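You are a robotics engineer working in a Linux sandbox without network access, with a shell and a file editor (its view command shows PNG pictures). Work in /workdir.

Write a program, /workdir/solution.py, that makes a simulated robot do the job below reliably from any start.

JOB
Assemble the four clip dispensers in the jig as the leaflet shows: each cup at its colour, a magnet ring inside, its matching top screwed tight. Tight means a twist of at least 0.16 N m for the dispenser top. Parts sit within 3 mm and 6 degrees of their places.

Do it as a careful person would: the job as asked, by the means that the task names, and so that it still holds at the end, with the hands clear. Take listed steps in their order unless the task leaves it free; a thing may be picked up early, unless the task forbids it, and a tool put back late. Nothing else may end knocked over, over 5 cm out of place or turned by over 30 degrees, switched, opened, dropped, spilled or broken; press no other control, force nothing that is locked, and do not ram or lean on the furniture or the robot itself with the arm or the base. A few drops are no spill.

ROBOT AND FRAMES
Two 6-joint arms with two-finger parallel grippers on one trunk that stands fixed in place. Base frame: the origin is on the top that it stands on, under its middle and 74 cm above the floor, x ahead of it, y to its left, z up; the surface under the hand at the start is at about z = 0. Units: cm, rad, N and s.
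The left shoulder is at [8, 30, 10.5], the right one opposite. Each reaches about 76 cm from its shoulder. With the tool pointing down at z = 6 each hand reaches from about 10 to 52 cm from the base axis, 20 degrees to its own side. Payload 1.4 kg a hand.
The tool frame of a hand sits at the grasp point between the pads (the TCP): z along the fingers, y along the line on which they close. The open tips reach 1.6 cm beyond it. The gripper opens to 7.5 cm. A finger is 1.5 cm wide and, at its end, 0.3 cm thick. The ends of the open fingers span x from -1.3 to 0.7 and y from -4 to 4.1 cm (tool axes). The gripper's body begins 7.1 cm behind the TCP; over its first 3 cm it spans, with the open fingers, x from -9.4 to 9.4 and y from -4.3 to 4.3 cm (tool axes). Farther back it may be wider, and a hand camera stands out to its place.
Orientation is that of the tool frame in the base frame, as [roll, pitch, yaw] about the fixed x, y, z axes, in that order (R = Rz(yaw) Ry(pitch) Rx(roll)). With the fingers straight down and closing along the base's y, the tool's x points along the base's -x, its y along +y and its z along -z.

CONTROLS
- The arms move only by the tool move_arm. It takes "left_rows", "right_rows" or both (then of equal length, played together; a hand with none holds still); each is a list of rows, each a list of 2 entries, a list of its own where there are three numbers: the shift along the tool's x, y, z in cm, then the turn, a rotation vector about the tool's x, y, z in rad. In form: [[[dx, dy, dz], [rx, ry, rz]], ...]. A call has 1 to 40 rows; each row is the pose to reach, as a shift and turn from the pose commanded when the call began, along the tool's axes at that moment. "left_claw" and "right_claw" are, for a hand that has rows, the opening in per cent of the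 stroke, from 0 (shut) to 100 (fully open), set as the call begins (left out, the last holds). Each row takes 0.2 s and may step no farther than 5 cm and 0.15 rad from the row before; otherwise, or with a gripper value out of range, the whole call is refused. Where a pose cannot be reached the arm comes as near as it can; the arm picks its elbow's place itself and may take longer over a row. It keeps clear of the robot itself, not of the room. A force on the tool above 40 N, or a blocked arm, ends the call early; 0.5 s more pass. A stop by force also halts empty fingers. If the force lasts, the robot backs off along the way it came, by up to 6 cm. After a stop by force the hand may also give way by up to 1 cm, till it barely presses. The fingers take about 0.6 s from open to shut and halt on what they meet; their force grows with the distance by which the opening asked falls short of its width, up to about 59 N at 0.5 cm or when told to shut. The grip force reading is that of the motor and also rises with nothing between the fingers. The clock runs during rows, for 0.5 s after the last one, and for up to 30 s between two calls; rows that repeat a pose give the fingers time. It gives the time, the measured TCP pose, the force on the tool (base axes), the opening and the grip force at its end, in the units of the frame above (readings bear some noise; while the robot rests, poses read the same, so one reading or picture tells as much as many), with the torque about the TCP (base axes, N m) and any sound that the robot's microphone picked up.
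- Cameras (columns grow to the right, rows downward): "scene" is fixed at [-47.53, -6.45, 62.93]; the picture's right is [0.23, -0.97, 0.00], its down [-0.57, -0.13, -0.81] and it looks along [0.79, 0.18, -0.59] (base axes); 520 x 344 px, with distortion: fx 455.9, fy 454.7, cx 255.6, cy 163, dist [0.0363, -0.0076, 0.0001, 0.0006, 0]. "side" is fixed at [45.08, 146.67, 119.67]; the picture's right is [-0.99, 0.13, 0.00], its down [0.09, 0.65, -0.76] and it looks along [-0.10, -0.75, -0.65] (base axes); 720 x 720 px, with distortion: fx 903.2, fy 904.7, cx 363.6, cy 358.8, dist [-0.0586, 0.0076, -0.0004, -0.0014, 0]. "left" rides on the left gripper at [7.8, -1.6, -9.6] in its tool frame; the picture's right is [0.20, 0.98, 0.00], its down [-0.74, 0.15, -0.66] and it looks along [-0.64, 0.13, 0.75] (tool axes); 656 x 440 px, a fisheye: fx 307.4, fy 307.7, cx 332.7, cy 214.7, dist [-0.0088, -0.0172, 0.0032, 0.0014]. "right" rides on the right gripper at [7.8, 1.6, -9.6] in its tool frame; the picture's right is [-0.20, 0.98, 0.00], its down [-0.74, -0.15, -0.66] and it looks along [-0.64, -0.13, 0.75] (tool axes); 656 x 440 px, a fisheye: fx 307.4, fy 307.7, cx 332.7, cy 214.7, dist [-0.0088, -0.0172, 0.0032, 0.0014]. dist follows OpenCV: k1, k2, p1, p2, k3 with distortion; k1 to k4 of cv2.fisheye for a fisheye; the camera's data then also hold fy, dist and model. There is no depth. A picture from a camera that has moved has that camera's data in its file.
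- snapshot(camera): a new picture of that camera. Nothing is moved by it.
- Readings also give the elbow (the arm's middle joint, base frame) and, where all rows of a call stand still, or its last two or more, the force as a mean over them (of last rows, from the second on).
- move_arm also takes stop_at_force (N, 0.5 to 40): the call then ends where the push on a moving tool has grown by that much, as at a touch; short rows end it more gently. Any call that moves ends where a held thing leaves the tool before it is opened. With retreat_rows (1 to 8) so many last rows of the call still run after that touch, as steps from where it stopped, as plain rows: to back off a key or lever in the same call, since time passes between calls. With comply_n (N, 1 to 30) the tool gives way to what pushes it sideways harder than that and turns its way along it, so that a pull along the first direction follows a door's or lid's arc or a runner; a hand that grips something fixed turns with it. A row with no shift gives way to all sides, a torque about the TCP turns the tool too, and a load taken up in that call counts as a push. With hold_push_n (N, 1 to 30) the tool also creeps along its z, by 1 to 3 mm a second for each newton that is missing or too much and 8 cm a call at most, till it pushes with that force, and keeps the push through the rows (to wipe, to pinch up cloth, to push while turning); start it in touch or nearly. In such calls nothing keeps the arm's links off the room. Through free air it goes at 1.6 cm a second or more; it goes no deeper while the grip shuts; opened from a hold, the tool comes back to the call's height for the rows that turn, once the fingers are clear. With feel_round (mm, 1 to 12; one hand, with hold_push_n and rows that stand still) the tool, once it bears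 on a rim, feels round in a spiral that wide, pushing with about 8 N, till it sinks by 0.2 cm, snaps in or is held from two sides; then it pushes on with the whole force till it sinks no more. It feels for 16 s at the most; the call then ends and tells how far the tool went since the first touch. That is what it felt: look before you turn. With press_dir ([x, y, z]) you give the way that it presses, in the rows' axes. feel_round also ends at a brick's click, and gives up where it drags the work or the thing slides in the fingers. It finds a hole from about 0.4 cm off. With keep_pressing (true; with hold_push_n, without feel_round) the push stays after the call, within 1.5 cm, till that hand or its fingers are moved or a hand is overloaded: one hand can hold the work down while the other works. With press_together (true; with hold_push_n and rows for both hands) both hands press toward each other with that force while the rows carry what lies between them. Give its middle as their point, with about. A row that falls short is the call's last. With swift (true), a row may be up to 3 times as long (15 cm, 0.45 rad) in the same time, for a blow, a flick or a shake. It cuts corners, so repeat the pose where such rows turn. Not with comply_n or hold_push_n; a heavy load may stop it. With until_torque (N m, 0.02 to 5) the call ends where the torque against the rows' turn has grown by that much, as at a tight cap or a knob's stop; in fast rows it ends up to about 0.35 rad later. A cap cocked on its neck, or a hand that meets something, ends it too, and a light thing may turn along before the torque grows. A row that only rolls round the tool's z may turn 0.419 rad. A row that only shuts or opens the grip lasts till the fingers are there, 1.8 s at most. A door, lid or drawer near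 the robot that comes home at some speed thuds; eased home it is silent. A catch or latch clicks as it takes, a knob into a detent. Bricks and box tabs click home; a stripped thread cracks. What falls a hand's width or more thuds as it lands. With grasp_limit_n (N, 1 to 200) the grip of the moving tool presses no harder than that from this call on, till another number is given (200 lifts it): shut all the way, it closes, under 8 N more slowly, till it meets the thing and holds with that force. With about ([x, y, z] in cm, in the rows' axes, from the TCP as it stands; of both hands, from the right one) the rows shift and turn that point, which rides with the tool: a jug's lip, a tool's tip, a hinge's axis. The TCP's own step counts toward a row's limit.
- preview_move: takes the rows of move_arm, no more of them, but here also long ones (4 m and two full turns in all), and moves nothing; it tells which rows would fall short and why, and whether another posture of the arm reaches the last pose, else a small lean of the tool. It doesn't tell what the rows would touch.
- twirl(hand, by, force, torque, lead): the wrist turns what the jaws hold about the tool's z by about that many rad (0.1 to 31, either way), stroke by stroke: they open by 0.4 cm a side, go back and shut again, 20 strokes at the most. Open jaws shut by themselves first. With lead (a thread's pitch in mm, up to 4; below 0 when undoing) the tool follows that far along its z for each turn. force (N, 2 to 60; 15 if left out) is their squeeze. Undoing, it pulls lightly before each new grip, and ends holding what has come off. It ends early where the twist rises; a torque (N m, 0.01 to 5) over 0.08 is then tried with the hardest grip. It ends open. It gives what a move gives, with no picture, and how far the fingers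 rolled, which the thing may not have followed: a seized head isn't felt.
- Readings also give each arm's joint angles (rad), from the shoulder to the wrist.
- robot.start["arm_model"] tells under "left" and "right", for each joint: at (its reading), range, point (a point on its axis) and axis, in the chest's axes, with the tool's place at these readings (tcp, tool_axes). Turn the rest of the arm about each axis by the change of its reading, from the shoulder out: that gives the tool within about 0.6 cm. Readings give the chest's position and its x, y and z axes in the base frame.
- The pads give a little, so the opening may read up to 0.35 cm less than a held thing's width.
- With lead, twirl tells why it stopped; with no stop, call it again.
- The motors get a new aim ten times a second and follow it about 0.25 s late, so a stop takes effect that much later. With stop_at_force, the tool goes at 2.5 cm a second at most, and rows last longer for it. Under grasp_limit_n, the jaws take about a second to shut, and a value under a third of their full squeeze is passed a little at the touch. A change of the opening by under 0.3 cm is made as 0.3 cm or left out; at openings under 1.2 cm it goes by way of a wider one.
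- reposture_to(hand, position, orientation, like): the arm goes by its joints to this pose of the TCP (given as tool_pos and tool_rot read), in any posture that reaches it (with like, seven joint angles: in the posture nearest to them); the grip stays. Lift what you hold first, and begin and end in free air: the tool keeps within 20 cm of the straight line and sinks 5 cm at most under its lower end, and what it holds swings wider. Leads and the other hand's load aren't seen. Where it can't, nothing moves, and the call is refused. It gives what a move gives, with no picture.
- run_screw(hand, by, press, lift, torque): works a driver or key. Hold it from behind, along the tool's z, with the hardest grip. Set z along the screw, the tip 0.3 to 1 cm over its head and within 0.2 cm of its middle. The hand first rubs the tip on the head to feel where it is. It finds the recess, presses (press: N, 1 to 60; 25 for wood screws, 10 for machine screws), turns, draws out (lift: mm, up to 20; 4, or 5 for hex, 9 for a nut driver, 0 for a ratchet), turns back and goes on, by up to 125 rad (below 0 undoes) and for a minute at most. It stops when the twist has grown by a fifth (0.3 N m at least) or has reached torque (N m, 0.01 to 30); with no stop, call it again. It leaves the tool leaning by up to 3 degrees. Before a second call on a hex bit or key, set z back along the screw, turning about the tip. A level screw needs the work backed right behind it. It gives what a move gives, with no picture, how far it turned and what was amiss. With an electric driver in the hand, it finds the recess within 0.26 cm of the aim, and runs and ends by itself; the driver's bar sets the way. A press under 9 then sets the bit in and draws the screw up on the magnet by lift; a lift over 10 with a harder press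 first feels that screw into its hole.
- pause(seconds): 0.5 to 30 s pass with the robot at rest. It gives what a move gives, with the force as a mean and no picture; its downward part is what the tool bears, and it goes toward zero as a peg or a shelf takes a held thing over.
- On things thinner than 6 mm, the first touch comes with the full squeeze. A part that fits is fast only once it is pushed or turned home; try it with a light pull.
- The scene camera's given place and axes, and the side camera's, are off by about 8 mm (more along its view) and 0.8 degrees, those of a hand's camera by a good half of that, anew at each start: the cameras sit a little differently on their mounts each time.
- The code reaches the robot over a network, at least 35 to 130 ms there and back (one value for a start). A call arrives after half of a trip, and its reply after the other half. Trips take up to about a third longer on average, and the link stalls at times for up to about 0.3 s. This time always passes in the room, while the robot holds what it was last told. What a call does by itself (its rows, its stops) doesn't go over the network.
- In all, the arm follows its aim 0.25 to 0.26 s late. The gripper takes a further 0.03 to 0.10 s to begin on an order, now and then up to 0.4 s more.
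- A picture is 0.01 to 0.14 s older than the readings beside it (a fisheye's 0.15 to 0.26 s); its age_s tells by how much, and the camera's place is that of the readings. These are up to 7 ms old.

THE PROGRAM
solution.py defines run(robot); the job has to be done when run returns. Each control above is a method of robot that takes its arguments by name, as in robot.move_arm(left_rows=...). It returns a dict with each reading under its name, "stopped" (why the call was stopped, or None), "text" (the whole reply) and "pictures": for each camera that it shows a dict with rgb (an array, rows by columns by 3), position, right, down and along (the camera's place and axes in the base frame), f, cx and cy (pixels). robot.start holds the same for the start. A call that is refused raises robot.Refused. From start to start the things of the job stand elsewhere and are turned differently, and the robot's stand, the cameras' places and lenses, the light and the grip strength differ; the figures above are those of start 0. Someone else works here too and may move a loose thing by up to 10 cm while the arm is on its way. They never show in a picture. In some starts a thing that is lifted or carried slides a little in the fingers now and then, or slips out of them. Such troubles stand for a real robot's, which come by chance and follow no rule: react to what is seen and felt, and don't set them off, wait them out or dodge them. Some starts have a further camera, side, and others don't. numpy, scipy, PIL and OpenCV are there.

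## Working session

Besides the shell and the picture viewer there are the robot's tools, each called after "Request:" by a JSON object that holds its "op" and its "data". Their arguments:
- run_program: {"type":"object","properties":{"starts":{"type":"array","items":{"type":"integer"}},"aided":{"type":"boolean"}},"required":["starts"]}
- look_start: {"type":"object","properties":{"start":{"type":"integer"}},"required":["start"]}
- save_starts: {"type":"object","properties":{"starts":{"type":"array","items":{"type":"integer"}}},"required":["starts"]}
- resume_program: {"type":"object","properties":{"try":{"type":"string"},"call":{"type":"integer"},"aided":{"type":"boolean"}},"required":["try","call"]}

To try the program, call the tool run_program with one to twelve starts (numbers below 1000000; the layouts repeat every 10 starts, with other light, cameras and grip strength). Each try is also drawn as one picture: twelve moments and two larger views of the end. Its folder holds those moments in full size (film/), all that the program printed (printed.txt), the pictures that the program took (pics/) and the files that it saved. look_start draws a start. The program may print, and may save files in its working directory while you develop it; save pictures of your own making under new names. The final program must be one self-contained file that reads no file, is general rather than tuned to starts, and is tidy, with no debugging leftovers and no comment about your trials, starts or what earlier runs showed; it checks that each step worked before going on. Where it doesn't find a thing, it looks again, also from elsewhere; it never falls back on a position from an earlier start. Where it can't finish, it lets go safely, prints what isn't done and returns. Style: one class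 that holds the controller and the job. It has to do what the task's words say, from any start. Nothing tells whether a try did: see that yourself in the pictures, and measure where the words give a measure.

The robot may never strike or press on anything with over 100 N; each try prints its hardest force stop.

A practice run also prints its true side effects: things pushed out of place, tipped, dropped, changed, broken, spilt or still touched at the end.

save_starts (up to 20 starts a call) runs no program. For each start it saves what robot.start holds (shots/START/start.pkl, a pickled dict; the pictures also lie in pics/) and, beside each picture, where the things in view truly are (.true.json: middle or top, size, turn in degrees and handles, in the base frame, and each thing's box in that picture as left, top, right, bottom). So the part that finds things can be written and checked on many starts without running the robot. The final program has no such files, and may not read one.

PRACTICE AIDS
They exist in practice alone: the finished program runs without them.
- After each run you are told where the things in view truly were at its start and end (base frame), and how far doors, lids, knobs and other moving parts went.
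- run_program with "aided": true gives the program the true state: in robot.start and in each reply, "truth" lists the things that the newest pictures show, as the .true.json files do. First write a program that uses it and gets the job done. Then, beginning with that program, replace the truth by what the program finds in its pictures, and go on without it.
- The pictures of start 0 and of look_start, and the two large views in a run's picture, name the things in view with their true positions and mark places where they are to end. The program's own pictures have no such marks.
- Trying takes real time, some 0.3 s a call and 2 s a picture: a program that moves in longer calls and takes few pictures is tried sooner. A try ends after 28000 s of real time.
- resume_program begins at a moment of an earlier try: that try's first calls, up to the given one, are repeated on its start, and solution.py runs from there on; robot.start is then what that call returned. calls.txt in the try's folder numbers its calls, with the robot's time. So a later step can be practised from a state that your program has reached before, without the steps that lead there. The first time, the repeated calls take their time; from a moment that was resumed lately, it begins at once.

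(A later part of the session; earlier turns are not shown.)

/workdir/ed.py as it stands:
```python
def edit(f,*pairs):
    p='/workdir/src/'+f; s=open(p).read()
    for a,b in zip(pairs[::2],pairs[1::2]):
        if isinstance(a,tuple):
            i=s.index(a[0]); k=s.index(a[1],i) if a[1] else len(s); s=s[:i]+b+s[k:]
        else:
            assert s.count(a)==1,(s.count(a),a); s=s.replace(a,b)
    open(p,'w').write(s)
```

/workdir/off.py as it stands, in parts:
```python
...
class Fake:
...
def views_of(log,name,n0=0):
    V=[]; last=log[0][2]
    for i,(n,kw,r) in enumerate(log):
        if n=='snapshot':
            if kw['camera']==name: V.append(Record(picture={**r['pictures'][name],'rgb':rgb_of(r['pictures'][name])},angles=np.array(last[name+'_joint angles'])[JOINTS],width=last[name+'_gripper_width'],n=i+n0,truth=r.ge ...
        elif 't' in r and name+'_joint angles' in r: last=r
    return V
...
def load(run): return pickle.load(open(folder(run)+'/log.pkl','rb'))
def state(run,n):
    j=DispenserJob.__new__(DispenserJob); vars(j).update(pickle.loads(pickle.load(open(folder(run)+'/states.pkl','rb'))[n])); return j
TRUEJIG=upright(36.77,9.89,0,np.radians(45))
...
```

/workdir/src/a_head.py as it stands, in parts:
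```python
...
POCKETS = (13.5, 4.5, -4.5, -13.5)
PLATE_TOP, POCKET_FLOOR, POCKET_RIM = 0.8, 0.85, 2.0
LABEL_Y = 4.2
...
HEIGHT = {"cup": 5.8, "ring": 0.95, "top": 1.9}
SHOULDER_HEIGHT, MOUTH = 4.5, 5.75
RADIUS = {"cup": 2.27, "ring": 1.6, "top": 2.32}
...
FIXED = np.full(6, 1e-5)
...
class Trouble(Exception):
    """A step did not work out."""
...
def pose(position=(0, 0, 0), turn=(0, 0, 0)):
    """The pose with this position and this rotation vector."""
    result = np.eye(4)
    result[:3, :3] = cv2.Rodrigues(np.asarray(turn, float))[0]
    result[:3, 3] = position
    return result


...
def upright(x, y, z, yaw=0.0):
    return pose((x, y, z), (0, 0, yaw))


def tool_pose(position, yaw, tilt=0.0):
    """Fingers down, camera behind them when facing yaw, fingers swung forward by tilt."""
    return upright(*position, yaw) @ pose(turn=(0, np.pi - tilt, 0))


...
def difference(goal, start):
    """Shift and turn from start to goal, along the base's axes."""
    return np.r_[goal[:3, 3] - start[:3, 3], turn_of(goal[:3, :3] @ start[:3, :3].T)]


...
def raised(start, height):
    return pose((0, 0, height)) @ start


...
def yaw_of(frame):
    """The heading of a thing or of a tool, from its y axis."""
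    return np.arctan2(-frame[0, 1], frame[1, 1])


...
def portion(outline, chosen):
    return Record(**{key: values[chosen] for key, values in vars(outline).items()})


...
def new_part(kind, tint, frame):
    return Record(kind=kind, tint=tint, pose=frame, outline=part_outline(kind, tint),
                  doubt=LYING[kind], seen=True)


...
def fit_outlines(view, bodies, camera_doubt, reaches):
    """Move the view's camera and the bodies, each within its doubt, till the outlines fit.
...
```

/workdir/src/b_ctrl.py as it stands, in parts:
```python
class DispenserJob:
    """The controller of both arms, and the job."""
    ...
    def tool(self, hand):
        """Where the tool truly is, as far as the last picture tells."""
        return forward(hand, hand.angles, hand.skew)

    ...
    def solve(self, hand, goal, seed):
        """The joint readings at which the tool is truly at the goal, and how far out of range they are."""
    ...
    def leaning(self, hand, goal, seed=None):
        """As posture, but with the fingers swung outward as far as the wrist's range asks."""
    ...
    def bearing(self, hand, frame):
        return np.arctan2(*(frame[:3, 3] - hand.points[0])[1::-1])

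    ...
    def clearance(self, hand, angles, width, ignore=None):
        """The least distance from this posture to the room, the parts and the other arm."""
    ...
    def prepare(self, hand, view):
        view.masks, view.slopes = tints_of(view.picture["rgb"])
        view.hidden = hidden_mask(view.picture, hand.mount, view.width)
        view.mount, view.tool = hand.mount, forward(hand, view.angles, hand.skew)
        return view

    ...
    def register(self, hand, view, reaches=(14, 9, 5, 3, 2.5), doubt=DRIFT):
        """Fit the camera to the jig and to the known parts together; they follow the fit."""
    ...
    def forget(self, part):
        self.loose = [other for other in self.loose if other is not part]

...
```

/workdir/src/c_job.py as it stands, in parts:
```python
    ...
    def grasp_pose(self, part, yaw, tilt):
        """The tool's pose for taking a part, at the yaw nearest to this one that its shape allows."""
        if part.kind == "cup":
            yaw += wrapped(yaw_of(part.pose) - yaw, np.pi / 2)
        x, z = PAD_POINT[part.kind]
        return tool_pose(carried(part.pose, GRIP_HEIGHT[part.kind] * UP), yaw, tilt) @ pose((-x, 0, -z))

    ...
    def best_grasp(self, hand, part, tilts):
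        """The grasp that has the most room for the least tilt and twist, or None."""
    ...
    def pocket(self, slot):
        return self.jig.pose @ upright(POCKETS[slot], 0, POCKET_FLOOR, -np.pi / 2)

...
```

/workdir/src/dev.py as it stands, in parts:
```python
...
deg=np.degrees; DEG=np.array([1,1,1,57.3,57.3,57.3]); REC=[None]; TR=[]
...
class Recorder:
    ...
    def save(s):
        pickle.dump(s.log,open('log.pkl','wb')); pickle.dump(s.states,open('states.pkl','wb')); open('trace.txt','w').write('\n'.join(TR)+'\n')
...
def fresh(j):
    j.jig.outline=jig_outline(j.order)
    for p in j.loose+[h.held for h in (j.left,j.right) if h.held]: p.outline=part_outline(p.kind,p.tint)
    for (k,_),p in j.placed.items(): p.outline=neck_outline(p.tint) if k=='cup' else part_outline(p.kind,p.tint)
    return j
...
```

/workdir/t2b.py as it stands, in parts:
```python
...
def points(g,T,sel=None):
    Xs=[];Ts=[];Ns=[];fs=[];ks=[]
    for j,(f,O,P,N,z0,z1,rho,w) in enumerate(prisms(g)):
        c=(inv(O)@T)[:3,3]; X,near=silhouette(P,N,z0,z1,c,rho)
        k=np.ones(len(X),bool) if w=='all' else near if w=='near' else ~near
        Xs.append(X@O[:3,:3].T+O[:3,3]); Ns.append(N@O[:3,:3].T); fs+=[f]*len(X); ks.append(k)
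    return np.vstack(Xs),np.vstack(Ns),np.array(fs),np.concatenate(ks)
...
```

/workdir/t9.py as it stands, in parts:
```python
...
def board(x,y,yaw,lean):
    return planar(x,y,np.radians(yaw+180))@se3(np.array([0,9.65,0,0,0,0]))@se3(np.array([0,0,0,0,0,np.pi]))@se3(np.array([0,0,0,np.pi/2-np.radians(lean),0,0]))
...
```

View /workdir/start0/pics/000_side.png

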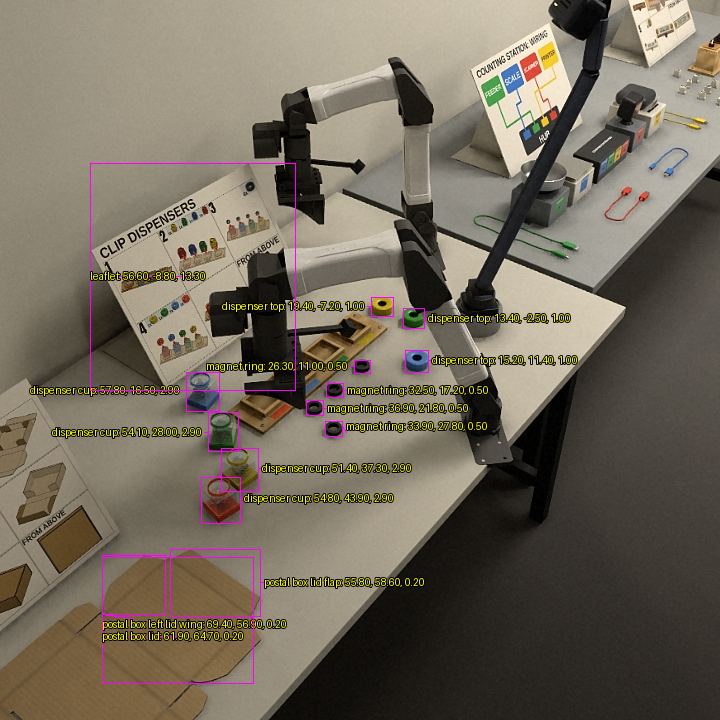

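```bash
cd /workdir && cat off.py && cat t17.py && ls runs && cat runs/013_start1/trace.txt | cut -c1-200 | head -120
```

```text
import pickle, sys, time, glob, numpy as np, cv2
exec(''.join(open('/workdir/src/'+f).read() for f in ('a_head.py','b_ctrl.py','c_job.py','dev.py')))
from geo import save
class Fake:
    def __init__(s,start): s.start=start
def rgb_of(p): return p['rgb'] if p['rgb'].ndim==3 else cv2.imdecode(p['rgb'],1)
def views_of(log,name,n0=0):
    V=[]; last=log[0][2]
    for i,(n,kw,r) in enumerate(log):
        if n=='snapshot':
            if kw['camera']==name: V.append(Record(picture={**r['pictures'][name],'rgb':rgb_of(r['pictures'][name])},angles=np.array(last[name+'_joint angles'])[JOINTS],width=last[name+'_gripper_width'],n=i+n0,truth=r.get('truth')))
        elif 't' in r and name+'_joint angles' in r: last=r
    return V
def folder(run): return sorted(glob.glob(f'/workdir/runs/{run}*'))[0]
def load(run): return pickle.load(open(folder(run)+'/log.pkl','rb'))
def state(run,n):
    j=DispenserJob.__new__(DispenserJob); vars(j).update(pickle.loads(pickle.load(open(folder(run)+'/states.pkl','rb'))[n])); return j
TRUEJIG=upright(36.77,9.89,0,np.radians(45))
def draw_fit(v,camera,body,box,sc=5,gam=0.7):
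    x0,y0,x1,y1=box; im=v.picture['rgb'][y0:y1,x0:x1].astype(float); im=np.clip((im/255.)**gam*255,0,255)
    im[v.hidden[y0:y1,x0:x1]>0]*=0.7; im=cv2.resize(im.astype(np.uint8),None,fx=sc,fy=sc,interpolation=cv2.INTER_CUBIC)
    o=body.outline; toward=(inv(body.pose)@camera)[:3,3]-o.points; sil=((toward*o.normals).sum(1)>0)!=(toward[:,2]*o.face>0)
    e=find_edges(v,camera,body.pose,o,2.5)
    for a in project(v.picture,camera,carried(body.pose,o.points[sil])): cv2.circle(im,tuple(((a-(x0,y0)+.5)*sc).astype(int)),2,(0,255,255),-1)
    for b in e.pixels: cv2.circle(im,tuple(((b-(x0,y0)+.5)*sc).astype(int)),2,(255,0,255),-1)
    return im
class Replay:
    def __init__(s,run,n):
        s.log=load(run); s.n0=s.log[0][1].get('n0',0); s.n=n; s.start=s.log[0][2]; s.truth=None; REC[0]=s; TR.clear(); s.Refused=ValueError
    def __getattr__(s,name):
        def call(**kw):
            s.n+=1
            if s.n-s.n0>=len(s.log): raise EOFError('end')
            nm,_,r=s.log[s.n-s.n0]
            if nm!=name: raise EOFError(f'diverged at {s.n}: {name} vs {nm}')
            if nm=='snapshot': r={**r,'pictures':{k:{**p,'rgb':rgb_of(p)} for k,p in r['pictures'].items()}}; s.truth=r.get('truth')
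            return r
        return call
def replay(run,n):
    j=fresh(state(run,n)); j.robot=Replay(run,n); return j
from off import *
import json
for s in range(10):
    st=pickle.load(open(f'shots/{s}/start.pkl','rb')); j=DispenserJob(Fake(st)); j.jig=Record(pose=TRUEJIG)
    T={}
    for f in glob.glob(f'shots/{s}/pics/*.true.json'):
        for t in json.load(open(f))['things']: T[(t['name'],tuple(t['centre']))]=t
    for t in T.values():
        k={'dispenser cup':'cup','magnet ring':'ring','dispenser top':'top'}.get(t['name'])
        if k: j.loose.append(new_part(k,'red',upright(*t['centre'][:2],0,np.radians(t['yaw']))))
        if t['name']=='leaflet' and t['centre'][1]<20: j.board=upright(*t['centre'][:2],0,np.radians(t['yaw']))@pose((0,-9.65,0))
    j.right.angles=j.leaning(j.right,tool_pose((18,-40,16),-0.6))
    out=[]; t0=time.time()
    for kind in ('cup','ring','top'):
        n=0
        while [p for p in j.loose if p.kind==kind]:
            try: g=j.plan_pick([p for p in j.loose if p.kind==kind])
            except Trouble as e: out.append('FAIL'+str([p.pose[:2,3] for p in j.loose if p.kind==kind])); j.loose=[p for p in j.loose if p.kind!=kind]; break
            out.append(f'{kind[0]}{g.hand.name[0]} t{deg(g.tilt):.0f} w{deg(g.yaw-j.bearing(g.hand,g.part.pose)):.0f} r{g.room:.1f}|'); j.forget(g.part)
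            if kind=='cup': j.placed['cup',n]=new_part('cup','red',j.pocket(n)); n+=1
    print(s,''.join(out),round(time.time()-t0,1))
002_start1
003_start0
004_start0
004_start1
005_start1
005_start3
005_start5
006_start1
006_start5
007_start1
008_start1
009_start1
010_start1
011_start1
012_start1
013_start1
014_start1
015_start1
016_start1
017_start1
017_start2
33 PICK left cup blue [55.14 16.54] yaw -57.11 tilt 22.50 room 2.61
33 travel left [53.95 18.38  8.2 ] 17 short -0.20 zmax 11.25
35   look 39 cy29/0.85 cb58/0.76 cr51/0.85 [-0.03  0.39  0.47  1.1  -0.26 -0.26]
37   look 19 cb45/0.59 cr35/0.58 [-0.01  0.11 -0.    0.4  -0.13  0.15]
37  line_up 0 miss [ 0.09 -0.26 -0.02 -0.55  0.03 -0.97] h 0.90 rest tilt 0.34 [ 0.    1.09  0.   -0.28 -0.95 -0.77]
39   look 19 cb55/0.72 cr32/0.53 [-0.02  0.02  0.05  0.09 -0.17  0.26]
39  at grasp [ 0.06 -0.27 -0.23 -0.61  0.4  -0.91]
40  closed 4.35 30.10
42   load 52 0.74 [-0.02 -0.01  0.01  0.08 -0.22  0.72]
42   look 22 cr39/0.65 [ 0.03 -0.06 -0.08 -0.12  0.32 -0.26]
42 SET DOWN [40.05 30.3 ]
42 travel left [39.63 30.62  5.31] 34 short -0.17 zmax 13.82
44   load 53 0.76 [ 0.02  0.01 -0.01 -0.22  0.38 -0.08]
44   look 161 rb38/0.70 rb42/0.78 [ 0.05 -0.27  0.23 -0.59 -0.21 -0.29]
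45  down [-0.03 -0.04  0.05 -0.08  0.28  0.07]
48   look 201 rb41/0.76 rb45/0.83 cy53/0.93 [ 0.14 -0.12 -0.01 -0.15 -0.11 -0.43]
48 PICK left cup blue [40.16 30.12] yaw -40.10 tilt 0.00 room 3.15
48 travel left [39.93 30.31  8.7 ] 18 short -0.20 zmax 10.60
50   look 225 rb43/0.80 rb48/0.89 cy40/0.93 [-0.18  0.05 -0.49 -0.45  0.23  0.93]
52   look 162 cb67/0.88 rb47/0.87 rb38/0.70 [-0.    0.09  0.01  0.01  0.03  0.16]
52  line_up 0 miss [ 0.1  -0.16 -0.02  0.02 -0.37 -0.23] h 0.86 rest tilt 0.61 [ 0.    1.45  0.   -0.24 -0.56 -0.22]
54   look 146 cb66/0.87 rb46/0.85 rb37/0.69 [ 0.11 -0.01  0.   -0.05  0.06 -0.16]
54  at grasp [ 0.09 -0.14 -0.14  0.08 -0.36 -0.32]
55  closed 4.35 29.80
57   load 54 0.82 [-0.01  0.04 -0.06  0.09 -0.35 -0.17]
57   look 158 rb45/0.83 rb38/0.70 [-0.16 -0.01  0.03  0.06 -0.12  0.18]
57 MARK
57 OVER 0.00 0.00
57 travel left [40.26 13.96  7.79] 32 short -0.06 zmax 7.81
59   load 53 0.80 [ 0.03  0.01 -0.   -0.01  0.28  0.67]
59   look 234 cy85/0.92 cr53/0.88 [-0.22 -0.2  -0.15 -0.08 -0.05 -0.14]
59  line_up 0 miss [ 0.46  0.32 -0.02 -1.28 -2.77  0.76] h 1.85 rest tilt 3.01 [ 0.    3.    0.   -0.64  1.94  0.81]
61   load 50 0.76 [ 0.02 -0.08 -0.03  0.71 -0.03  0.06]
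61   look 229 cy90/0.98 cr50/0.83 [-0.02  0.1  -0.01  0.23  0.15 -0.06]
61  line_up 1 miss [ 0.13 -0.02 -0.02  0.67 -0.67  0.08] h 0.41 rest tilt 0.72 [ 0.    0.63  0.   -0.31  0.19  0.1 ]
63   load 50 0.76 [-0.01 -0.02  0.    0.2  -0.09 -0.03]
63   look 226 cy89/0.97 cr49/0.82 [-0.02  0.03  0.01 -0.02  0.14 -0.04]
63  line_up 2 miss [-0.09  0.1   0.02  1.13 -0.22  0.04] h 0.37 rest tilt 0.91 [0.   0.64 0.   0.3  0.19 0.07]
65   load 46 0.70 [ 0.01 -0.02 -0.01  0.19 -0.04  0.22]
65   look 225 cy90/0.98 cr50/0.83 [ 0.09  0.04 -0.05 -0.1  -0.15  0.19]
65  line_up 3 miss [-0.05  0.01  0.01  0.97 -0.35  0.03] h 0.39 rest tilt 1.06 [ 0.    0.63  0.    0.11 -0.04  0.05]
67   load 35 0.70 [-0.1   0.04  0.05 -0.36 -0.5  -0.01]
67   look 220 cy89/0.97 cr53/0.88 [-0.06 -0.04 -0.04  0.1   0.14 -0.11]
67  inserted [-0.09  0.    0.18 -0.43  0.97 -0.  ]
70   look 237 cy86/0.93 cr54/0.90 cb56/0.93 [ 0.08 -0.05  0.05 -0.05 -0.19  0.11]
70  placed True [ 0.01  0.03  0.   -0.   -0.   -0.  ]
70 MARK
70    TRUTH [('cup', [46.3, 19.4, 3.8], -135.0, 0), ('cup', [40.0, 13.1, 3.8], -135.0, 0)]
70 PICK left ring black [32.  21.9] yaw -17.32 tilt 0.00 room 1.39
70 travel left [31.96 21.91  6.94] 21 short -0.20 zmax 11.21
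72   look 191 rb53/0.98 rb47/0.87 [-0.09 -0.08  0.11  0.03 -0.04 -0.04]
72   new ring black [26.26 30.42] 0.00 49 0.91 [array([20.17,  3.41]), array([29.09, 16.57]), array([32.02, 21.92])]
74   look 144 rb50/0.93 rb47/0.87 rb45/0.83 [-0.03 -0.    0.07  0.   -0.02  0.07]
74  line_up 0 miss [ 0.03  0.06 -0.   -0.15 -0.05  0.11] h 0.90 rest tilt 0.40 [ 0.    2.02  0.   -0.03  0.27  0.1 ]
76   look 136 rb50/0.93 rb47/0.87 rb45/0.83 [-0.03  0.05 -0.1   0.01  0.12  0.15]
76  at grasp [ 0.06  0.07 -0.   -0.12 -0.05  0.07]
77  closed 3.09 39.20
79   load 41 0.93 [ 0.06  0.05  0.03 -0.33  0.26  0.  ]
79   look 133 rb48/0.89 rb45/0.83 [ 0.08 -0.    0.01 -0.04 -0.06  0.03]
79 MARK
79 OVER 0.00 0.00
79 travel left [40.49 13.76 11.04] 23 short -0.45 zmax 11.17
81   load 37 0.84 [-0.02  0.01  0.03 -0.21 -0.52 -0.  ]
81   look 252 cr55/0.92 cb32/0.84 [-0.    0.03 -0.09  0.14  0.03 -0.36]
81    cup True 32/0.84 [-0.02  0.03  0.01]
81  line_up 0 miss [-0.08  0.03 -0.   -1.65 -2.62  0.38] h 2.66 rest tilt 3.32 [0.   4.25 0.   0.18 0.06 0.39]
83   load 41 0.93 [-0.02  0.    0.03 -0.19  0.46 -0.  ]
83   look 239 cy87/0.95 cr53/0.88 cb21/0.88 [-0.02  0.03  0.01 -0.03 -0.01  0.03]
83    cup True 21/0.88 [-0.04  0.04  0.01]
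83  line_up 1 miss [ 0.09 -0.01 -0.   -0.46 -0.07  0.18] h 0.55 rest tilt 0.54 [ 0.    0.86  0.   -0.2   0.16  0.17]
85   load 37 0.84 [-0.07  0.01  0.11  0.04 -0.41  0.  ]
85   look 237 cy84/0.91 cr53/0.88 cb27/0.96 [-0.05 -0.08  0.02 -0.07  0.07 -0.18]
85    cup True 27/0.96 [-0.02  0.05  0.01]
85  line_up 2 miss [-0.13  0.13  0.01  0.22  0.9   0.01] h 0.50 rest tilt 0.59 [ 0.    0.85  0.    0.42  0.17 -0.  ]
87   load 37 0.84 [-0.08  0.02  0.11  0.08  0.    0.  ]
87   look 238 cy86/0.93 cr53/0.88 cb24/0.89 [ 0.06  0.04 -0.02 -0.15 -0.11  0.13]
87    cup True 24/0.89 [-0.03  0.05  0.01]
87  line_up 3 miss [-0.13  0.06  0.01  0.1   0.85 -0.  ] h 0.51 rest tilt 0.50 [ 0.    0.85  0.    0.35 -0.04 -0.01]
89   load 38 0.86 [-0.08  0.01  0.12  0.03  0.06 -0.  ]
89   look 240 cy86/0.93 cr53/0.88 cb24/0.89 [ 0.01 -0.09  0.01  0.01 -0.02 -0.1 ]
89    cup True 24/0.89 [-0.04  0.05  0.01]
89  line_up 4 miss [-0.14  0.06  0.01  0.04  0.74 -0.02] h 0.52 rest tilt 0.38 [ 0.    0.86  0.    0.37 -0.06 -0.03]
91   load 42 0.95 [-0.04  0.01  0.05 -0.07 -0.11 -0.  ]
91   look 237 cy87/0.95 cr55/0.92 cb19/0.83 [-0.01  0.01 -0.02  0.01  0.02  0.01]
91    cup True 19/0.83 [-0.03  0.05  0.01]
91  line_up 5 miss [ 0.12 -0.09 -0.01 -0.32  0.14 -0.03] h 0.57 rest tilt 0.46 [ 0.    0.86  0.   -0.35 -0.07 -0.04]
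93   load 39 0.89 [-0.03  0.01  0.06 -0.02  0.66 -0.  ]
93   look 234 cy89/0.97 cr56/0.93 cb22/0.85 [-0.08  0.13  0.04  0.19  0.29  0.11]
93    cup True 22/0.85 [-0.02  0.03  0.01]
93  line_up 6 miss [-0.06  0.    0.   -0.59  0.14 -0.03] h 0.54 rest tilt 0.57 [ 0.    0.87  0.    0.13 -0.1  -0.04]
95   load 35 0.80 [-0.07  0.01  0.07 -0.15 -0.62 -0.  ]
95   look 237 cy85/0.92 cr53/0.88 cb15/1.00 [ 0.1  -0.01  0.02 -0.09 -0.35  0.  ]
95  inserted [ 0.11 -0.   -0.18  0.21 -0.73  0.04]
98   look 251 cr56/0.93 rb36/0.67 [ 0.11  0.02 -0.01 -0.   -0.02  0.22]
98 MARK
98    TRUTH [('cup', [46.3, 19.4, 3.8], -135.0, 0), ('cup', [40.0, 13.1, 3.8], -135.0, 0), ('ring', [40.0, 13.2, 6.8], -105.0, 0)]
98 PICK left top blue [13.19  0.73] yaw -76.20 tilt 0.00 room 1.50
98 travel left [13.16  0.87  7.05] 17 short -1.53 zmax 13.35
100   look 143 rb36/0.67 tb56/0.90 tg38/1.00 [-0.74  0.01 -0.32  0.76  0.16  0.03]
102   look 118 rb33/0.61 tb57/0.92 tg31/0.91 [-0.09  0.07  0.02  0.3   0.08 -0.17]
102  line_up 0 miss [ 0.23 -0.17 -0.06 -0.43 -0.02  0.15] h 0.81 rest tilt 0.74 [ 0.    1.58  0.   -0.53  0.66  0.13]
104   look 120 rb32/0.59 tb56/0.90 tg34/0.94 [-0.03  0.03 -0.02  0.03  0.14 -0.06]
104  line_up 1 miss [ 0.02 -0.04 -0.01 -0.13  0.74 -0.07] h 0.76 rest tilt 0.79 [ 0.    1.54  0.   -0.1   0.03 -0.09]
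106   look 111 rb33/0.61 tb56/0.90 tg31/0.89 [ 0.08 -0.04 -0.02 -0.12 -0.12  0.27]
106  at grasp [-0.01  0.01 -0.16  0.19  0.9  -0.11]
108   look 110 rb32/0.59 tb55/0.89 tg32/0.91 [ 0.06  0.03  0.   -0.01  0.02 -0.05]
108  at grasp [-0.01  0.01 -0.17  0.2   0.88 -0.05]
110   look 111 rb33/0.61 tb56/0.90 tg32/0.91 [ 0.08 -0.   -0.03  0.02 -0.04  0.19]
110  at grasp [-0.01 -0.   -0.08  0.07  0.89 -0.13]
111  closed 4.47 39.70
113   load 45 0.88 [ 0.07  0.02 -0.08 -0.61  0.56  0.01]
113   look 130 ty16/1.00 rb35/0.65 tg17/0.89 [-0.08  0.01  0.03 -0.01  0.04 -0.19]
113 MARK
113 travel left [40.56 13.56 11.74] 40 short -0.21 zmax 11.91
116   load 42 0.82 [ 0.03 -0.02 -0.04  0.73 -0.28 -0.01]
116   look 103 rb47/0.87 cr22/0.81 [ 0.42  0.68  0.39 -0.8  -1.04  0.4 ]
116    cup False 17/0.46 [-0.02  0.03  0.01]
116  line_up 0 miss [-0.72 -0.78 -0.02 -1.33 -3.17 -0.43] h 3.49 rest tilt 5.57 [ 0.    5.74  0.    0.89 -3.32 -0.62]
118   load 38 0.75 [ 0.01 -0.01 -0.    0.46  0.56 -0.01]
118   look 77 rb45/0.83 [ 0.04  0.17  0.02 -0.95 -0.08  0.36]
```

```bash
cd /workdir && ls runs/016_start1 && python3 - <<'E'
from ed import edit
edit('a_head.py','PLATE_TOP, POCKET_FLOOR, POCKET_RIM = 0.8, 0.85, 2.0','PLATE_TOP, POCKET_FLOOR, POCKET_RIM = 0.8, 0.9, 2.0','SHOULDER_HEIGHT, MOUTH = 4.5, 5.75','SHOULDER_HEIGHT, MOUTH = 4.5, 5.8')
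E
cat > t30.py <<'E'
from off import *
import json
def world(s):
    st=pickle.load(open(f'shots/{s}/start.pkl','rb')); j=DispenserJob(Fake(st)); j.jig=Record(pose=TRUEJIG)
    T={}
    for f in glob.glob(f'shots/{s}/pics/*.true.json'):
        for t in json.load(open(f))['things']: T[(t['name'],tuple(t['centre']))]=t
    for t in T.values():
        k={'dispenser cup':'cup','magnet ring':'ring','dispenser top':'top'}.get(t['name'])
        if k: j.loose.append(new_part(k,'red',upright(*t['centre'][:2],0,np.radians(t['yaw']))))
        if t['name']=='leaflet' and t['centre'][1]<20: j.board=upright(*t['centre'][:2],0,np.radians(t['yaw']))@pose((0,-9.65,0))
    return j
if __name__=='__main__':
  for s in range(10):
    j=world(s); r0=j.tool(j.right)[:3,3]; c0=j.clearance(j.right,j.right.angles,7.5)
    j.right.angles=j.leaning(j.right,tool_pose((18,-40,16),-0.6)); j.loose=[]
    for n in range(4): j.placed['cup',n]=new_part('cup','red',j.pocket(n))
    out=[]
    for tilt in (0,0.12):
      for n in range(4):
        top=new_part('top','red',raised(j.pocket(n),5.3)); b=j.bearing(j.left,top.pose); ex=[];cl=[]
        for tw in np.radians(np.arange(-108,109,12)):
            g=j.grasp_pose(top,b+tw,tilt); a,e=j.solve(j.left,g,None); ex.append(deg(e))
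            a=j.leaning(j.left,g); cl.append(j.clearance(j.left,a,6.4,j.placed['cup',n]) if a is not None else -9)
        out.append(f'{max(ex):.0f}/{min(cl):.1f}@{-108+12*int(np.argmin(cl))}')
    print(s,out,'right',r0,round(c0,1))
E
python3 t30.py
```

```text
calls.txt
film
film.png
log.pkl
pics
printed.txt
solution.py
states.pkl
trace.txt
0 ['-3/3.5@-12', '-10/3.5@-36', '-13/3.5@12', '-12/3.4@0', '-9/3.4@-24', '-12/3.4@-12', '-12/3.4@-12', '-12/3.4@0'] right [ 30.58 -29.48  12.78] 2.4
1 ['-3/3.5@-12', '-10/3.5@-36', '-13/3.5@12', '-12/3.4@0', '-9/3.4@-24', '-12/3.4@-12', '-12/3.4@-12', '-12/3.4@0'] right [ 30.49 -29.46  12.73] 5.5
2 ['-3/3.5@-12', '-10/3.5@-36', '-13/3.5@12', '-12/3.4@0', '-9/3.4@-24', '-12/3.4@-12', '-12/3.4@-12', '-12/3.4@0'] right [ 30.6  -29.41  12.65] 5.8
3 ['-3/3.5@-12', '-10/3.5@-36', '-13/3.5@12', '-12/3.4@0', '-9/3.4@-24', '-12/3.4@-12', '-12/3.4@-12', '-12/3.4@0'] right [ 38.86 -22.05  12.56] -1.8
4 ['-3/3.5@-12', '-10/3.5@-36', '-13/3.5@12', '-12/3.4@0', '-9/3.4@-24', '-12/3.4@-12', '-12/3.4@-12', '-12/3.4@0'] right [ 38.84 -21.99  12.54] 2.2
5 ['-3/3.5@-12', '-10/3.5@-36', '-13/3.5@12', '-12/3.4@0', '-9/3.4@-24', '-12/3.4@-12', '-12/3.4@-12', '-12/3.4@0'] right [ 30.53 -29.5   12.67] 3.5
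6 ['-3/3.5@-12', '-10/3.5@-36', '-13/3.5@12', '-12/3.4@0', '-9/3.4@-24', '-12/3.4@-12', '-12/3.4@-12', '-12/3.4@0'] right [ 38.81 -22.06  12.48] 0.7
7 ['-3/3.5@-12', '-10/3.5@-36', '-13/3.5@12', '-12/3.5@0', '-9/3.4@-24', '-12/3.4@-12', '-12/3.4@-12', '-12/3.4@0'] right [ 30.58 -29.46  12.68] 2.9
8 ['-3/3.5@-12', '-10/3.5@-36', '-13/3.5@12', '-12/3.4@0', '-9/3.4@-24', '-12/3.4@-12', '-12/3.4@-12', '-12/3.4@0'] right [ 30.63 -29.47  12.69] 7.1
9 ['-3/3.5@-12', '-10/3.5@-36', '-13/3.5@12', '-12/3.4@0', '-9/3.4@-24', '-12/3.4@-12', '-12/3.4@-12', '-12/3.4@0'] right [ 30.6  -29.47  12.72] 4.9
```

```bash
cd /workdir && cat > t31.py <<'E'
from t30 import *
def plan(self,parts,direct):
    for hands, tilts in [([self.left], [t]) for t in direct]+[([self.left], np.radians(np.arange(-15, 66, 7.5))),([self.right], np.radians(np.arange(-15, 66, 7.5)))]:
        grasps = [self.best_grasp(hand, part, tilts) for hand in hands for part in parts]
        grasps = [grasp for grasp in grasps if grasp and (grasp.room > 0.6 or len(tilts) > 1)]
        if grasps: return min(grasps, key=lambda grasp: grasp.cost)
    raise Trouble('x')
for s in range(10):
    j=world(s); j.right.angles=j.leaning(j.right,tool_pose((18,-40,16),-0.6))
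    out=[]; t0=time.time()
    for kind in ('cup','ring','top'):
        n=0
        while [p for p in j.loose if p.kind==kind]:
            try: g=plan(j,[p for p in j.loose if p.kind==kind],[0.12,0])
            except Trouble as e: out.append('FAIL'+str([p.pose[:2,3] for p in j.loose if p.kind==kind])); j.loose=[p for p in j.loose if p.kind!=kind]; break
            out.append(f'{kind[0]}{g.hand.name[0]} t{deg(g.tilt):.0f} w{deg(g.yaw-j.bearing(g.hand,g.part.pose)):.0f} r{g.room:.1f}'+(f' {g.part.pose[:2,3].round()}' if kind=='top' and g.tilt!=0.12 else '')+'|'); j.forget(g.part)
            if kind=='cup': j.placed['cup',n]=new_part('cup','red',j.pocket(n)); n+=1
    print(s,''.join(out),round(time.time()-t0,1))
E
python3 t31.py
```

```text
0 cl t7 w-9 r2.6|cl t7 w28 r2.6|cl t15 w18 r3.0|cl t45 w71 r2.5|rl t7 w0 r1.3|rl t7 w0 r1.3|rl t7 w0 r1.3|rl t7 w0 r1.3|tl t7 w0 r1.4|tl t7 w0 r1.4|tl t7 w0 r1.4|tl t22 w-15 r1.2 [  9. -18.]| 0.9
1 cl t7 w-32 r1.4|cl t7 w-38 r3.0|cl t15 w-41 r2.6|cl t38 w19 r2.9|rl t7 w0 r1.3|rl t7 w0 r1.3|rl t7 w0 r1.3|rl t7 w15 r1.3|tl t7 w0 r1.4|tl t7 w-15 r1.3|tl t7 w-15 r1.4|tl t15 w0 r1.3 [ 25. -17.]| 0.7
2 cl t7 w30 r3.0|cl t7 w37 r3.0|cl t15 w-45 r3.0|cl t45 w-56 r2.5|rl t7 w0 r1.3|rl t7 w0 r1.3|rl t7 w0 r1.3|rl t7 w0 r1.3|tl t7 w0 r1.3|tl t7 w0 r1.4|tl t7 w0 r1.4|tl t22 w0 r1.2 [ 25. -22.]| 0.8
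3 cl t7 w-26 r3.0|cl t0 w116 r3.1|cl t22 w18 r2.9|cl t53 w-25 r0.9|rl t7 w0 r1.2|rl t7 w15 r1.3|rl t7 w15 r1.3|rl t7 w0 r1.3|tl t7 w0 r1.4|tl t7 w90 r1.0|tl t15 w0 r1.3 [ 26. -19.]|tl t22 w-15 r1.2 [ 10. -17.]| 1.7
4 cl t7 w-32 r2.9|cl t7 w-37 r2.1|cl t7 w-42 r3.0|cl t22 w39 r2.9|rl t7 w0 r1.3|rl t7 w0 r1.3|rl t7 w0 r1.3|rl t7 w0 r1.3|tl t7 w0 r1.4|tl t7 w-45 r1.4|tl t15 w15 r1.3 [ 17. -21.]|tl t-15 w30 r1.2 [10.  2.]| 1.2
5 cl t7 w29 r1.3|cl t7 w43 r3.0|cl t15 w-8 r3.0|cl t30 w-38 r2.9|rl t7 w0 r1.3|rl t7 w0 r1.3|rl t7 w0 r1.3|rl t7 w0 r1.3|tl t7 w0 r1.4|tl t7 w0 r1.4|tl t7 w-45 r1.4|tl t15 w0 r1.3 [ 28. -18.]| 0.7
6 cl t7 w-36 r3.0|cl t0 w102 r3.1|cl t22 w-7 r2.9|cl t45 w-44 r2.5|rl t7 w0 r1.3|rl t7 w0 r1.3|rl t7 w0 r1.3|rl t7 w0 r1.3|tl t7 w0 r1.4|tl t7 w0 r1.4|tl t7 w90 r1.0|tl t30 w0 r1.2 [ 20. -26.]| 1.1
7 cl t7 w10 r2.5|cl t7 w-19 r3.0|cl t7 w19 r2.9|cl t38 w-13 r2.9|rl t7 w0 r1.3|rl t7 w0 r1.3|rl t7 w0 r1.3|rl t7 w30 r1.3|tl t7 w0 r1.4|tl t7 w0 r1.4|tl t7 w0 r1.4|tl t7 w-15 r1.4| 0.3
8 cl t7 w17 r3.0|cl t7 w-24 r2.9|cl t15 w17 r2.5|cl t38 w14 r2.9|rl t7 w0 r1.3|rl t7 w0 r1.3|rl t7 w0 r1.3|rl t7 w-30 r1.3|tl t7 w15 r1.4|tl t7 w30 r1.2|tl t0 w90 r1.0 [ 8. -7.]|tl t22 w-15 r1.2 [ 10. -18.]| 1.2
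9 cl t7 w-18 r3.0|cl t7 w33 r3.0|cl t15 w-23 r1.5|cl t30 w24 r2.9|rl t7 w0 r1.3|rl t7 w0 r1.3|rl t7 w0 r1.3|rl t7 w-30 r1.0|tl t7 w0 r1.4|tl t7 w30 r1.4|tl t7 w-30 r1.4|tl t22 w0 r1.2 [ 18. -22.]| 1.0
```

```bash
cd /workdir && sed -e 's/; j.right.angles=j.leaning(j.right,tool_pose((18,-40,16),-0.6))//' -e "s/for kind in ('cup','ring','top')/for kind in ('top',)/" t31.py > t32.py && python3 t32.py; python3 - <<'E'
from t30 import *
for s in range(10):
    j=world(s); print(s,j.board[:2,3],deg(yaw_of(j.board)).round(), [p.pose[:2,3].round() for p in j.loose if p.kind=='cup'])
E
```

```text
0 tl t7 w0 r1.4|tl t7 w0 r1.4|tl t7 w0 r1.4|tl t22 w-15 r1.2 [  9. -18.]| 0.6
1 tl t7 w0 r1.4|tl t7 w-15 r1.3|tl t7 w-15 r1.4|tl t30 w0 r1.2 [ 25. -17.]| 0.6
2 tl t7 w0 r1.3|tl t7 w0 r1.4|tl t7 w-60 r1.3|tl t38 w0 r1.1 [ 25. -22.]| 0.7
3 tl t7 w0 r1.4|tl t7 w90 r1.0|tl t22 w-15 r1.2 [ 10. -17.]|tl t38 w30 r1.1 [ 26. -19.]| 1.8
4 tl t7 w-45 r1.4|tl t-15 w30 r1.2 [10.  2.]|tl t22 w0 r1.2 [ 17. -21.]|tl t30 w0 r1.2 [ 33. -11.]| 2.6
5 tl t7 w0 r1.4|tl t7 w0 r1.4|tl t7 w-45 r1.4|tl t38 w0 r1.1 [ 28. -18.]| 0.8
6 tl t7 w0 r1.4|tl t7 w90 r1.0|tl t7 w105 r0.7|tl t30 w0 r1.2 [ 20. -26.]| 0.9
7 tl t7 w0 r1.4|tl t7 w0 r1.4|tl t7 w-15 r1.4|tl t7 w-90 r1.2| 0.4
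8 tl t7 w15 r1.4|tl t7 w30 r1.2|tl t0 w90 r1.0 [ 8. -7.]|tl t22 w-15 r1.2 [ 10. -18.]| 0.9
9 tl t7 w0 r1.4|tl t7 w30 r1.4|tl t7 w-30 r1.4|tl t30 w30 r1.2 [ 18. -22.]| 0.7
0 [49.9  -1.86] -136.0 [array([55., 44.]), array([58., 16.]), array([54., 28.]), array([51., 37.])]
1 [51.67  3.08] -139.0 [array([45., 40.]), array([55., 16.]), array([64., 37.]), array([52., 28.])]
2 [45.1   5.74] -128.0 [array([54., 44.]), array([54., 28.]), array([64., 27.]), array([34., 33.])]
3 [49.47  5.77] -154.0 [array([57., 44.]), array([55., 30.]), array([71., 23.]), array([38., 40.])]
4 [57.22  8.66] -137.0 [array([46., 44.]), array([59., 20.]), array([54., 28.]), array([49., 34.])]
5 [45.82  2.93] -131.0 [array([56., 42.]), array([62., 25.]), array([53., 27.]), array([49., 33.])]
6 [55.93 10.47] -149.0 [array([58., 40.]), array([55., 28.]), array([65., 32.]), array([39., 35.])]
7 [49.7   1.69] -140.0 [array([41., 41.]), array([54., 27.]), array([65., 34.]), array([46., 33.])]
8 [47.92  1.51] -122.0 [array([48., 47.]), array([57., 27.]), array([65., 37.]), array([41., 35.])]
9 [46.    6.44] -136.0 [array([43., 41.]), array([56., 24.]), array([63., 36.]), array([49., 32.])]
```

```bash
cd /workdir && ls shots/3/pics shots/6/pics && python3 - <<'E'
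import cv2,glob
a=[cv2.imread(f'shots/{s}/pics/000_scene.png') if glob.glob(f'shots/{s}/pics/000_scene.png') else cv2.imread(glob.glob(f'shots/{s}/pics/*scene.png')[0]) for s in (3,6)]
b=[cv2.resize(cv2.imread(glob.glob(f'shots/{s}/pics/*right.png')[0]),(520,344)) for s in (3,6)]
import numpy as np
cv2.imwrite('v/a.png',np.vstack([np.hstack(a),np.hstack(b)]))
E
```

```text
shots/3/pics:
000_left.json
000_left.png
000_left.true.json
000_right.json
000_right.png
000_right.true.json
000_scene.json
000_scene.png
000_scene.true.json
000_side.json
000_side.png
000_side.true.json

shots/6/pics:
000_left.json
000_left.png
000_left.true.json
000_right.json
000_right.png
000_right.true.json
000_scene.json
000_scene.png
000_scene.true.json
000_side.json
000_side.png
000_side.true.json
```

View /workdir/v/a.png

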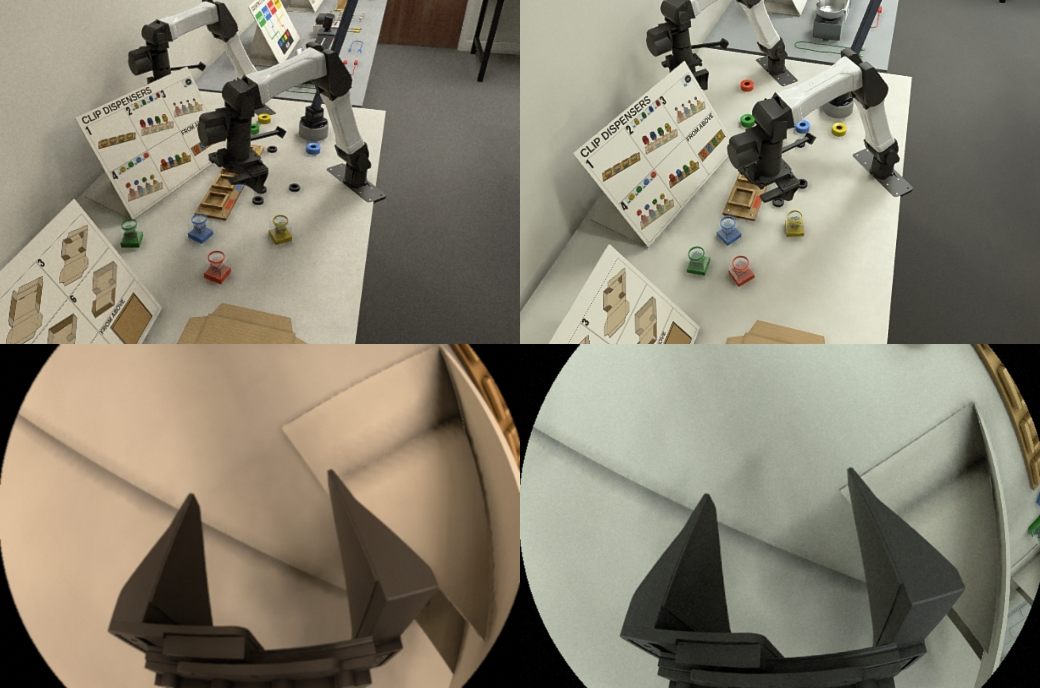

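```bash
cd /workdir && grep -H "TRUTH.*ring" runs/0*/trace.txt | cut -c1-220 | head -12; for r in 009 010 011 012 013; do tail -n 3 runs/${r}_start1/calls.txt | cut -c1-100; done; cat show.py
```

```text
runs/010_start1/trace.txt:54    TRUTH [('cup', [46.3, 19.5, 3.8], -135.0, 0), ('ring', [46.3, 19.6, 6.8], -134.0, 0)]
runs/012_start1/trace.txt:78    TRUTH [('cup', [46.3, 19.4, 3.8], -135.0, 0), ('ring', [46.3, 19.5, 6.8], -134.0, 0), ('top', [46.3, 19.3, 6.7], 106.0, 1)]
runs/012_start1/trace.txt:80    TRUTH [('cup', [46.4, 19.4, 3.8], -136.0, 0), ('ring', [46.4, 19.4, 6.8], -144.0, 0), ('top', [46.4, 19.5, 6.7], 77.0, 0)]
runs/012_start1/trace.txt:83    TRUTH [('cup', [46.4, 19.4, 3.8], -136.0, 0), ('ring', [46.3, 19.4, 6.8], -173.0, 0), ('top', [46.4, 19.3, 6.7], 17.0, 1)]
runs/012_start1/trace.txt:86    TRUTH [('cup', [46.3, 19.4, 3.8], -136.0, 0), ('ring', [46.2, 19.5, 6.8], 163.0, 0), ('top', [46.3, 19.3, 6.7], -43.0, 1)]
runs/012_start1/trace.txt:89    TRUTH [('cup', [46.3, 19.4, 3.8], -136.0, 0), ('ring', [46.3, 19.5, 6.8], 132.0, 0), ('top', [46.3, 19.3, 6.8], -103.0, 2)]
runs/013_start1/trace.txt:98    TRUTH [('cup', [46.3, 19.4, 3.8], -135.0, 0), ('cup', [40.0, 13.1, 3.8], -135.0, 0), ('ring', [40.0, 13.2, 6.8], -105.0, 0)]
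runs/013_start1/trace.txt:126    TRUTH [('cup', [46.3, 19.4, 3.8], -135.0, 0), ('cup', [40.0, 13.1, 3.8], -135.0, 0), ('ring', [40.0, 13.2, 6.8], -105.0, 0), ('top', [39.9, 12.8, 7.6], 122.0, 1)]
runs/014_start1/trace.txt:123    TRUTH [('cup', [46.3, 19.4, 3.8], -135.0, 0), ('cup', [39.9, 13.1, 3.8], -135.0, 1), ('ring', [39.9, 13.1, 6.8], -105.0, 1), ('top', [39.9, 13.1, 7.2], 29.0, 1)]
runs/014_start1/trace.txt:125    TRUTH [('cup', [46.3, 19.4, 3.8], -135.0, 0), ('cup', [39.9, 13.1, 3.8], -136.0, 1), ('ring', [39.9, 13.2, 6.8], -106.0, 1), ('top', [39.8, 13.1, 7.2], -8.0, 1)]
runs/014_start1/trace.txt:127    TRUTH [('cup', [46.3, 19.4, 3.8], -135.0, 0), ('cup', [39.9, 13.1, 3.8], -136.0, 1), ('ring', [39.9, 13.2, 6.8], -106.0, 1), ('top', [39.8, 13.2, 7.2], -46.0, 1)]
runs/014_start1/trace.txt:129    TRUTH [('cup', [46.3, 19.4, 3.8], -135.0, 0), ('cup', [39.9, 13.1, 3.9], -136.0, 2), ('ring', [39.9, 13.2, 6.9], -106.0, 2), ('top', [39.8, 13.2, 7.2], -84.0, 2)]
52 90.5 s move_arm
53 92.9 s move_arm
54 93.0 s snapshot
61 105.9 s move_arm
62 107.9 s move_arm
63 108.0 s snapshot
67 112.0 s snapshot
68 118.5 s move_arm
69 118.6 s snapshot
87 146.8 s move_arm
88 149.1 s move_arm
89 149.2 s snapshot
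124 202.4 s snapshot
125 205.5 s move_arm
126 205.6 s snapshot
# usage: show.py run out cols scale n1 n2 ... [crop x0 y0 x1 y1]
from off import *
a=sys.argv; run=a[1]; cols=int(a[2]); sc=float(a[3]); rest=a[4:]; box=(0,0,656,440)
if 'crop' in rest: k=rest.index('crop'); box=tuple(map(int,rest[k+1:])); rest=rest[:k]
log=load(run); n0=int(open(folder(run)+'/trace.txt').readline().split()[0]); n0=n0-1 if n0>2 else 0
if 'n0' in log[0][1]: n0=log[0][1]['n0']
ims=[]
for n in map(int,rest):
    p=list(log[n-n0][2]['pictures'].values())[0]; im=rgb_of(p)[box[1]:box[3],box[0]:box[2]]
    im=cv2.resize(im,None,fx=sc,fy=sc,interpolation=cv2.INTER_CUBIC if sc>1 else cv2.INTER_AREA); cv2.putText(im,str(n),(4,16),0,0.55,(255,255,255),1); ims.append(im)
while len(ims)%cols: ims.append(ims[0]*0)
save('v/a.png',np.vstack([np.hstack(ims[i:i+cols]) for i in range(0,len(ims),cols)]))
```

```bash
cd /workdir && grep -n "TRUTH\|inserted" runs/008_start1/trace.txt runs/009_start1/trace.txt runs/010_start1/trace.txt | cut -c1-200; python3 - <<'E'
from off import *
ims=[]
for run,n in (('008',None),('009',None),('010',54),('013',98)):
    log=load(run); n0=log[0][1].get('n0',32); V=views_of(log,'left',n0); v=V[-1] if n is None else [v for v in V if v.n==n][0]
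    print(run,v.n,[(t['name'],t['centre'],t.get('tilt')) for t in (v.truth or []) if 'ring' in t['name'] and t['centre'][2]>3])
    im=v.picture['rgb'][120:300,240:440]; im=np.clip((im/255.)**0.6*255,0,255).astype(np.uint8); ims.append(cv2.resize(im,None,fx=2.5,fy=2.5,interpolation=cv2.INTER_CUBIC))
save('v/a.png',np.vstack([np.hstack(ims[:2]),np.hstack(ims[2:])]))
E
```

```text
runs/009_start1/trace.txt:29:51  inserted [ 0.04 -0.   -0.26 -0.84 -0.15 -0.06]
runs/010_start1/trace.txt:17:51  inserted [-0.02 -0.12 -0.47 -0.21  0.19  0.04]
runs/010_start1/trace.txt:20:54    TRUTH [('cup', [46.3, 19.5, 3.8], -135.0, 0), ('ring', [46.3, 19.6, 6.8], -134.0, 0)]
008 35 []
009 54 [('magnet ring', [46.4, 19.7, 7.0], 8)]
010 54 [('magnet ring', [46.3, 19.6, 6.8], 0)]
013 98 [('magnet ring', [40.0, 13.2, 6.8], 0)]
```

View /workdir/v/a.png

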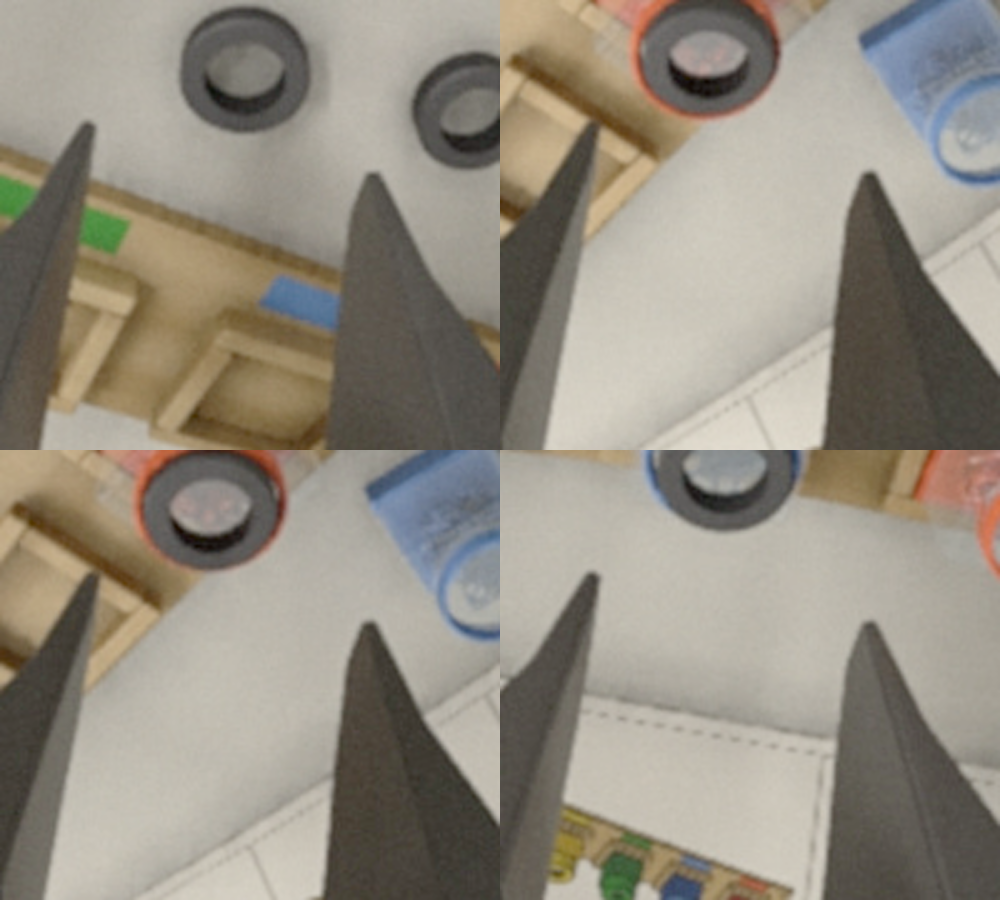

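```bash
cd /workdir && cat > t33.py <<'E'
from off import *
for run,st,n,slot in (('009',('007',32),54,0),('010',('010',54),54,0),('013',('013',98),98,1)):
    j=fresh(state(*st)); log=load(run); V=views_of(log,'left',32); v=[v for v in V if v.n==n][0]; h=j.left
    h.angles=v.angles; j.placed.pop(('ring',slot),None); j.prepare(h,v); j.register(h,v); j.register(h,v)
    cup=j.placed['cup',slot]; print(run,v.jig_hits,cup.seen,cup.stat)
    for variant in ('all','upper','hole'):
      for d in (np.array([.15,.15,.2,.15,.15,1e-4]),np.array([.1,.1,.01,1e-4,1e-4,1e-4])):
        ring=new_part('ring','black',upright(*cup.pose[:2,3],6.3)); ring.doubt=d; o=ring.outline; r=norm(o.points[:,:2],axis=1)
        if variant=='upper': ring.outline=portion(o,(o.face>0)|(r<1.2))
        if variant=='hole': ring.outline=portion(o,(r<1.2))
        p0=ring.pose.copy(); fit_outlines(v,[ring],FIXED,(6,4,2.5,2.5)); print('  ',variant,ring.hits,round(ring.match,2),difference(ring.pose,p0)*DEG)
E
python3 t33.py
```

```text
009 137 False 29/0.48
   all 16 0.3 [ 0.09  0.08 -0.04  4.46 -1.04  0.  ]
   all 14 0.26 [ 0.08  0.01 -0.    0.   -0.   -0.  ]
   upper 16 0.42 [ 0.09  0.08 -0.05  4.59 -1.08  0.01]
   upper 9 0.23 [ 0.08  0.05 -0.    0.   -0.   -0.  ]
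   hole 15 0.83 [ 0.09  0.07 -0.07  4.45 -1.29  0.  ]
   hole 8 0.44 [ 0.08  0.05 -0.    0.   -0.   -0.  ]Traceback (most recent call last):
  File "/workdir/t33.py", line 3, in <module>
    j=fresh(state(*st)); log=load(run); V=views_of(log,'left',32); v=[v for v in V if v.n==n][0]; h=j.left
                                                                     ~~~~~~~~~~~~~~~~~~~~~~~~^^^
IndexError: list index out of range
```

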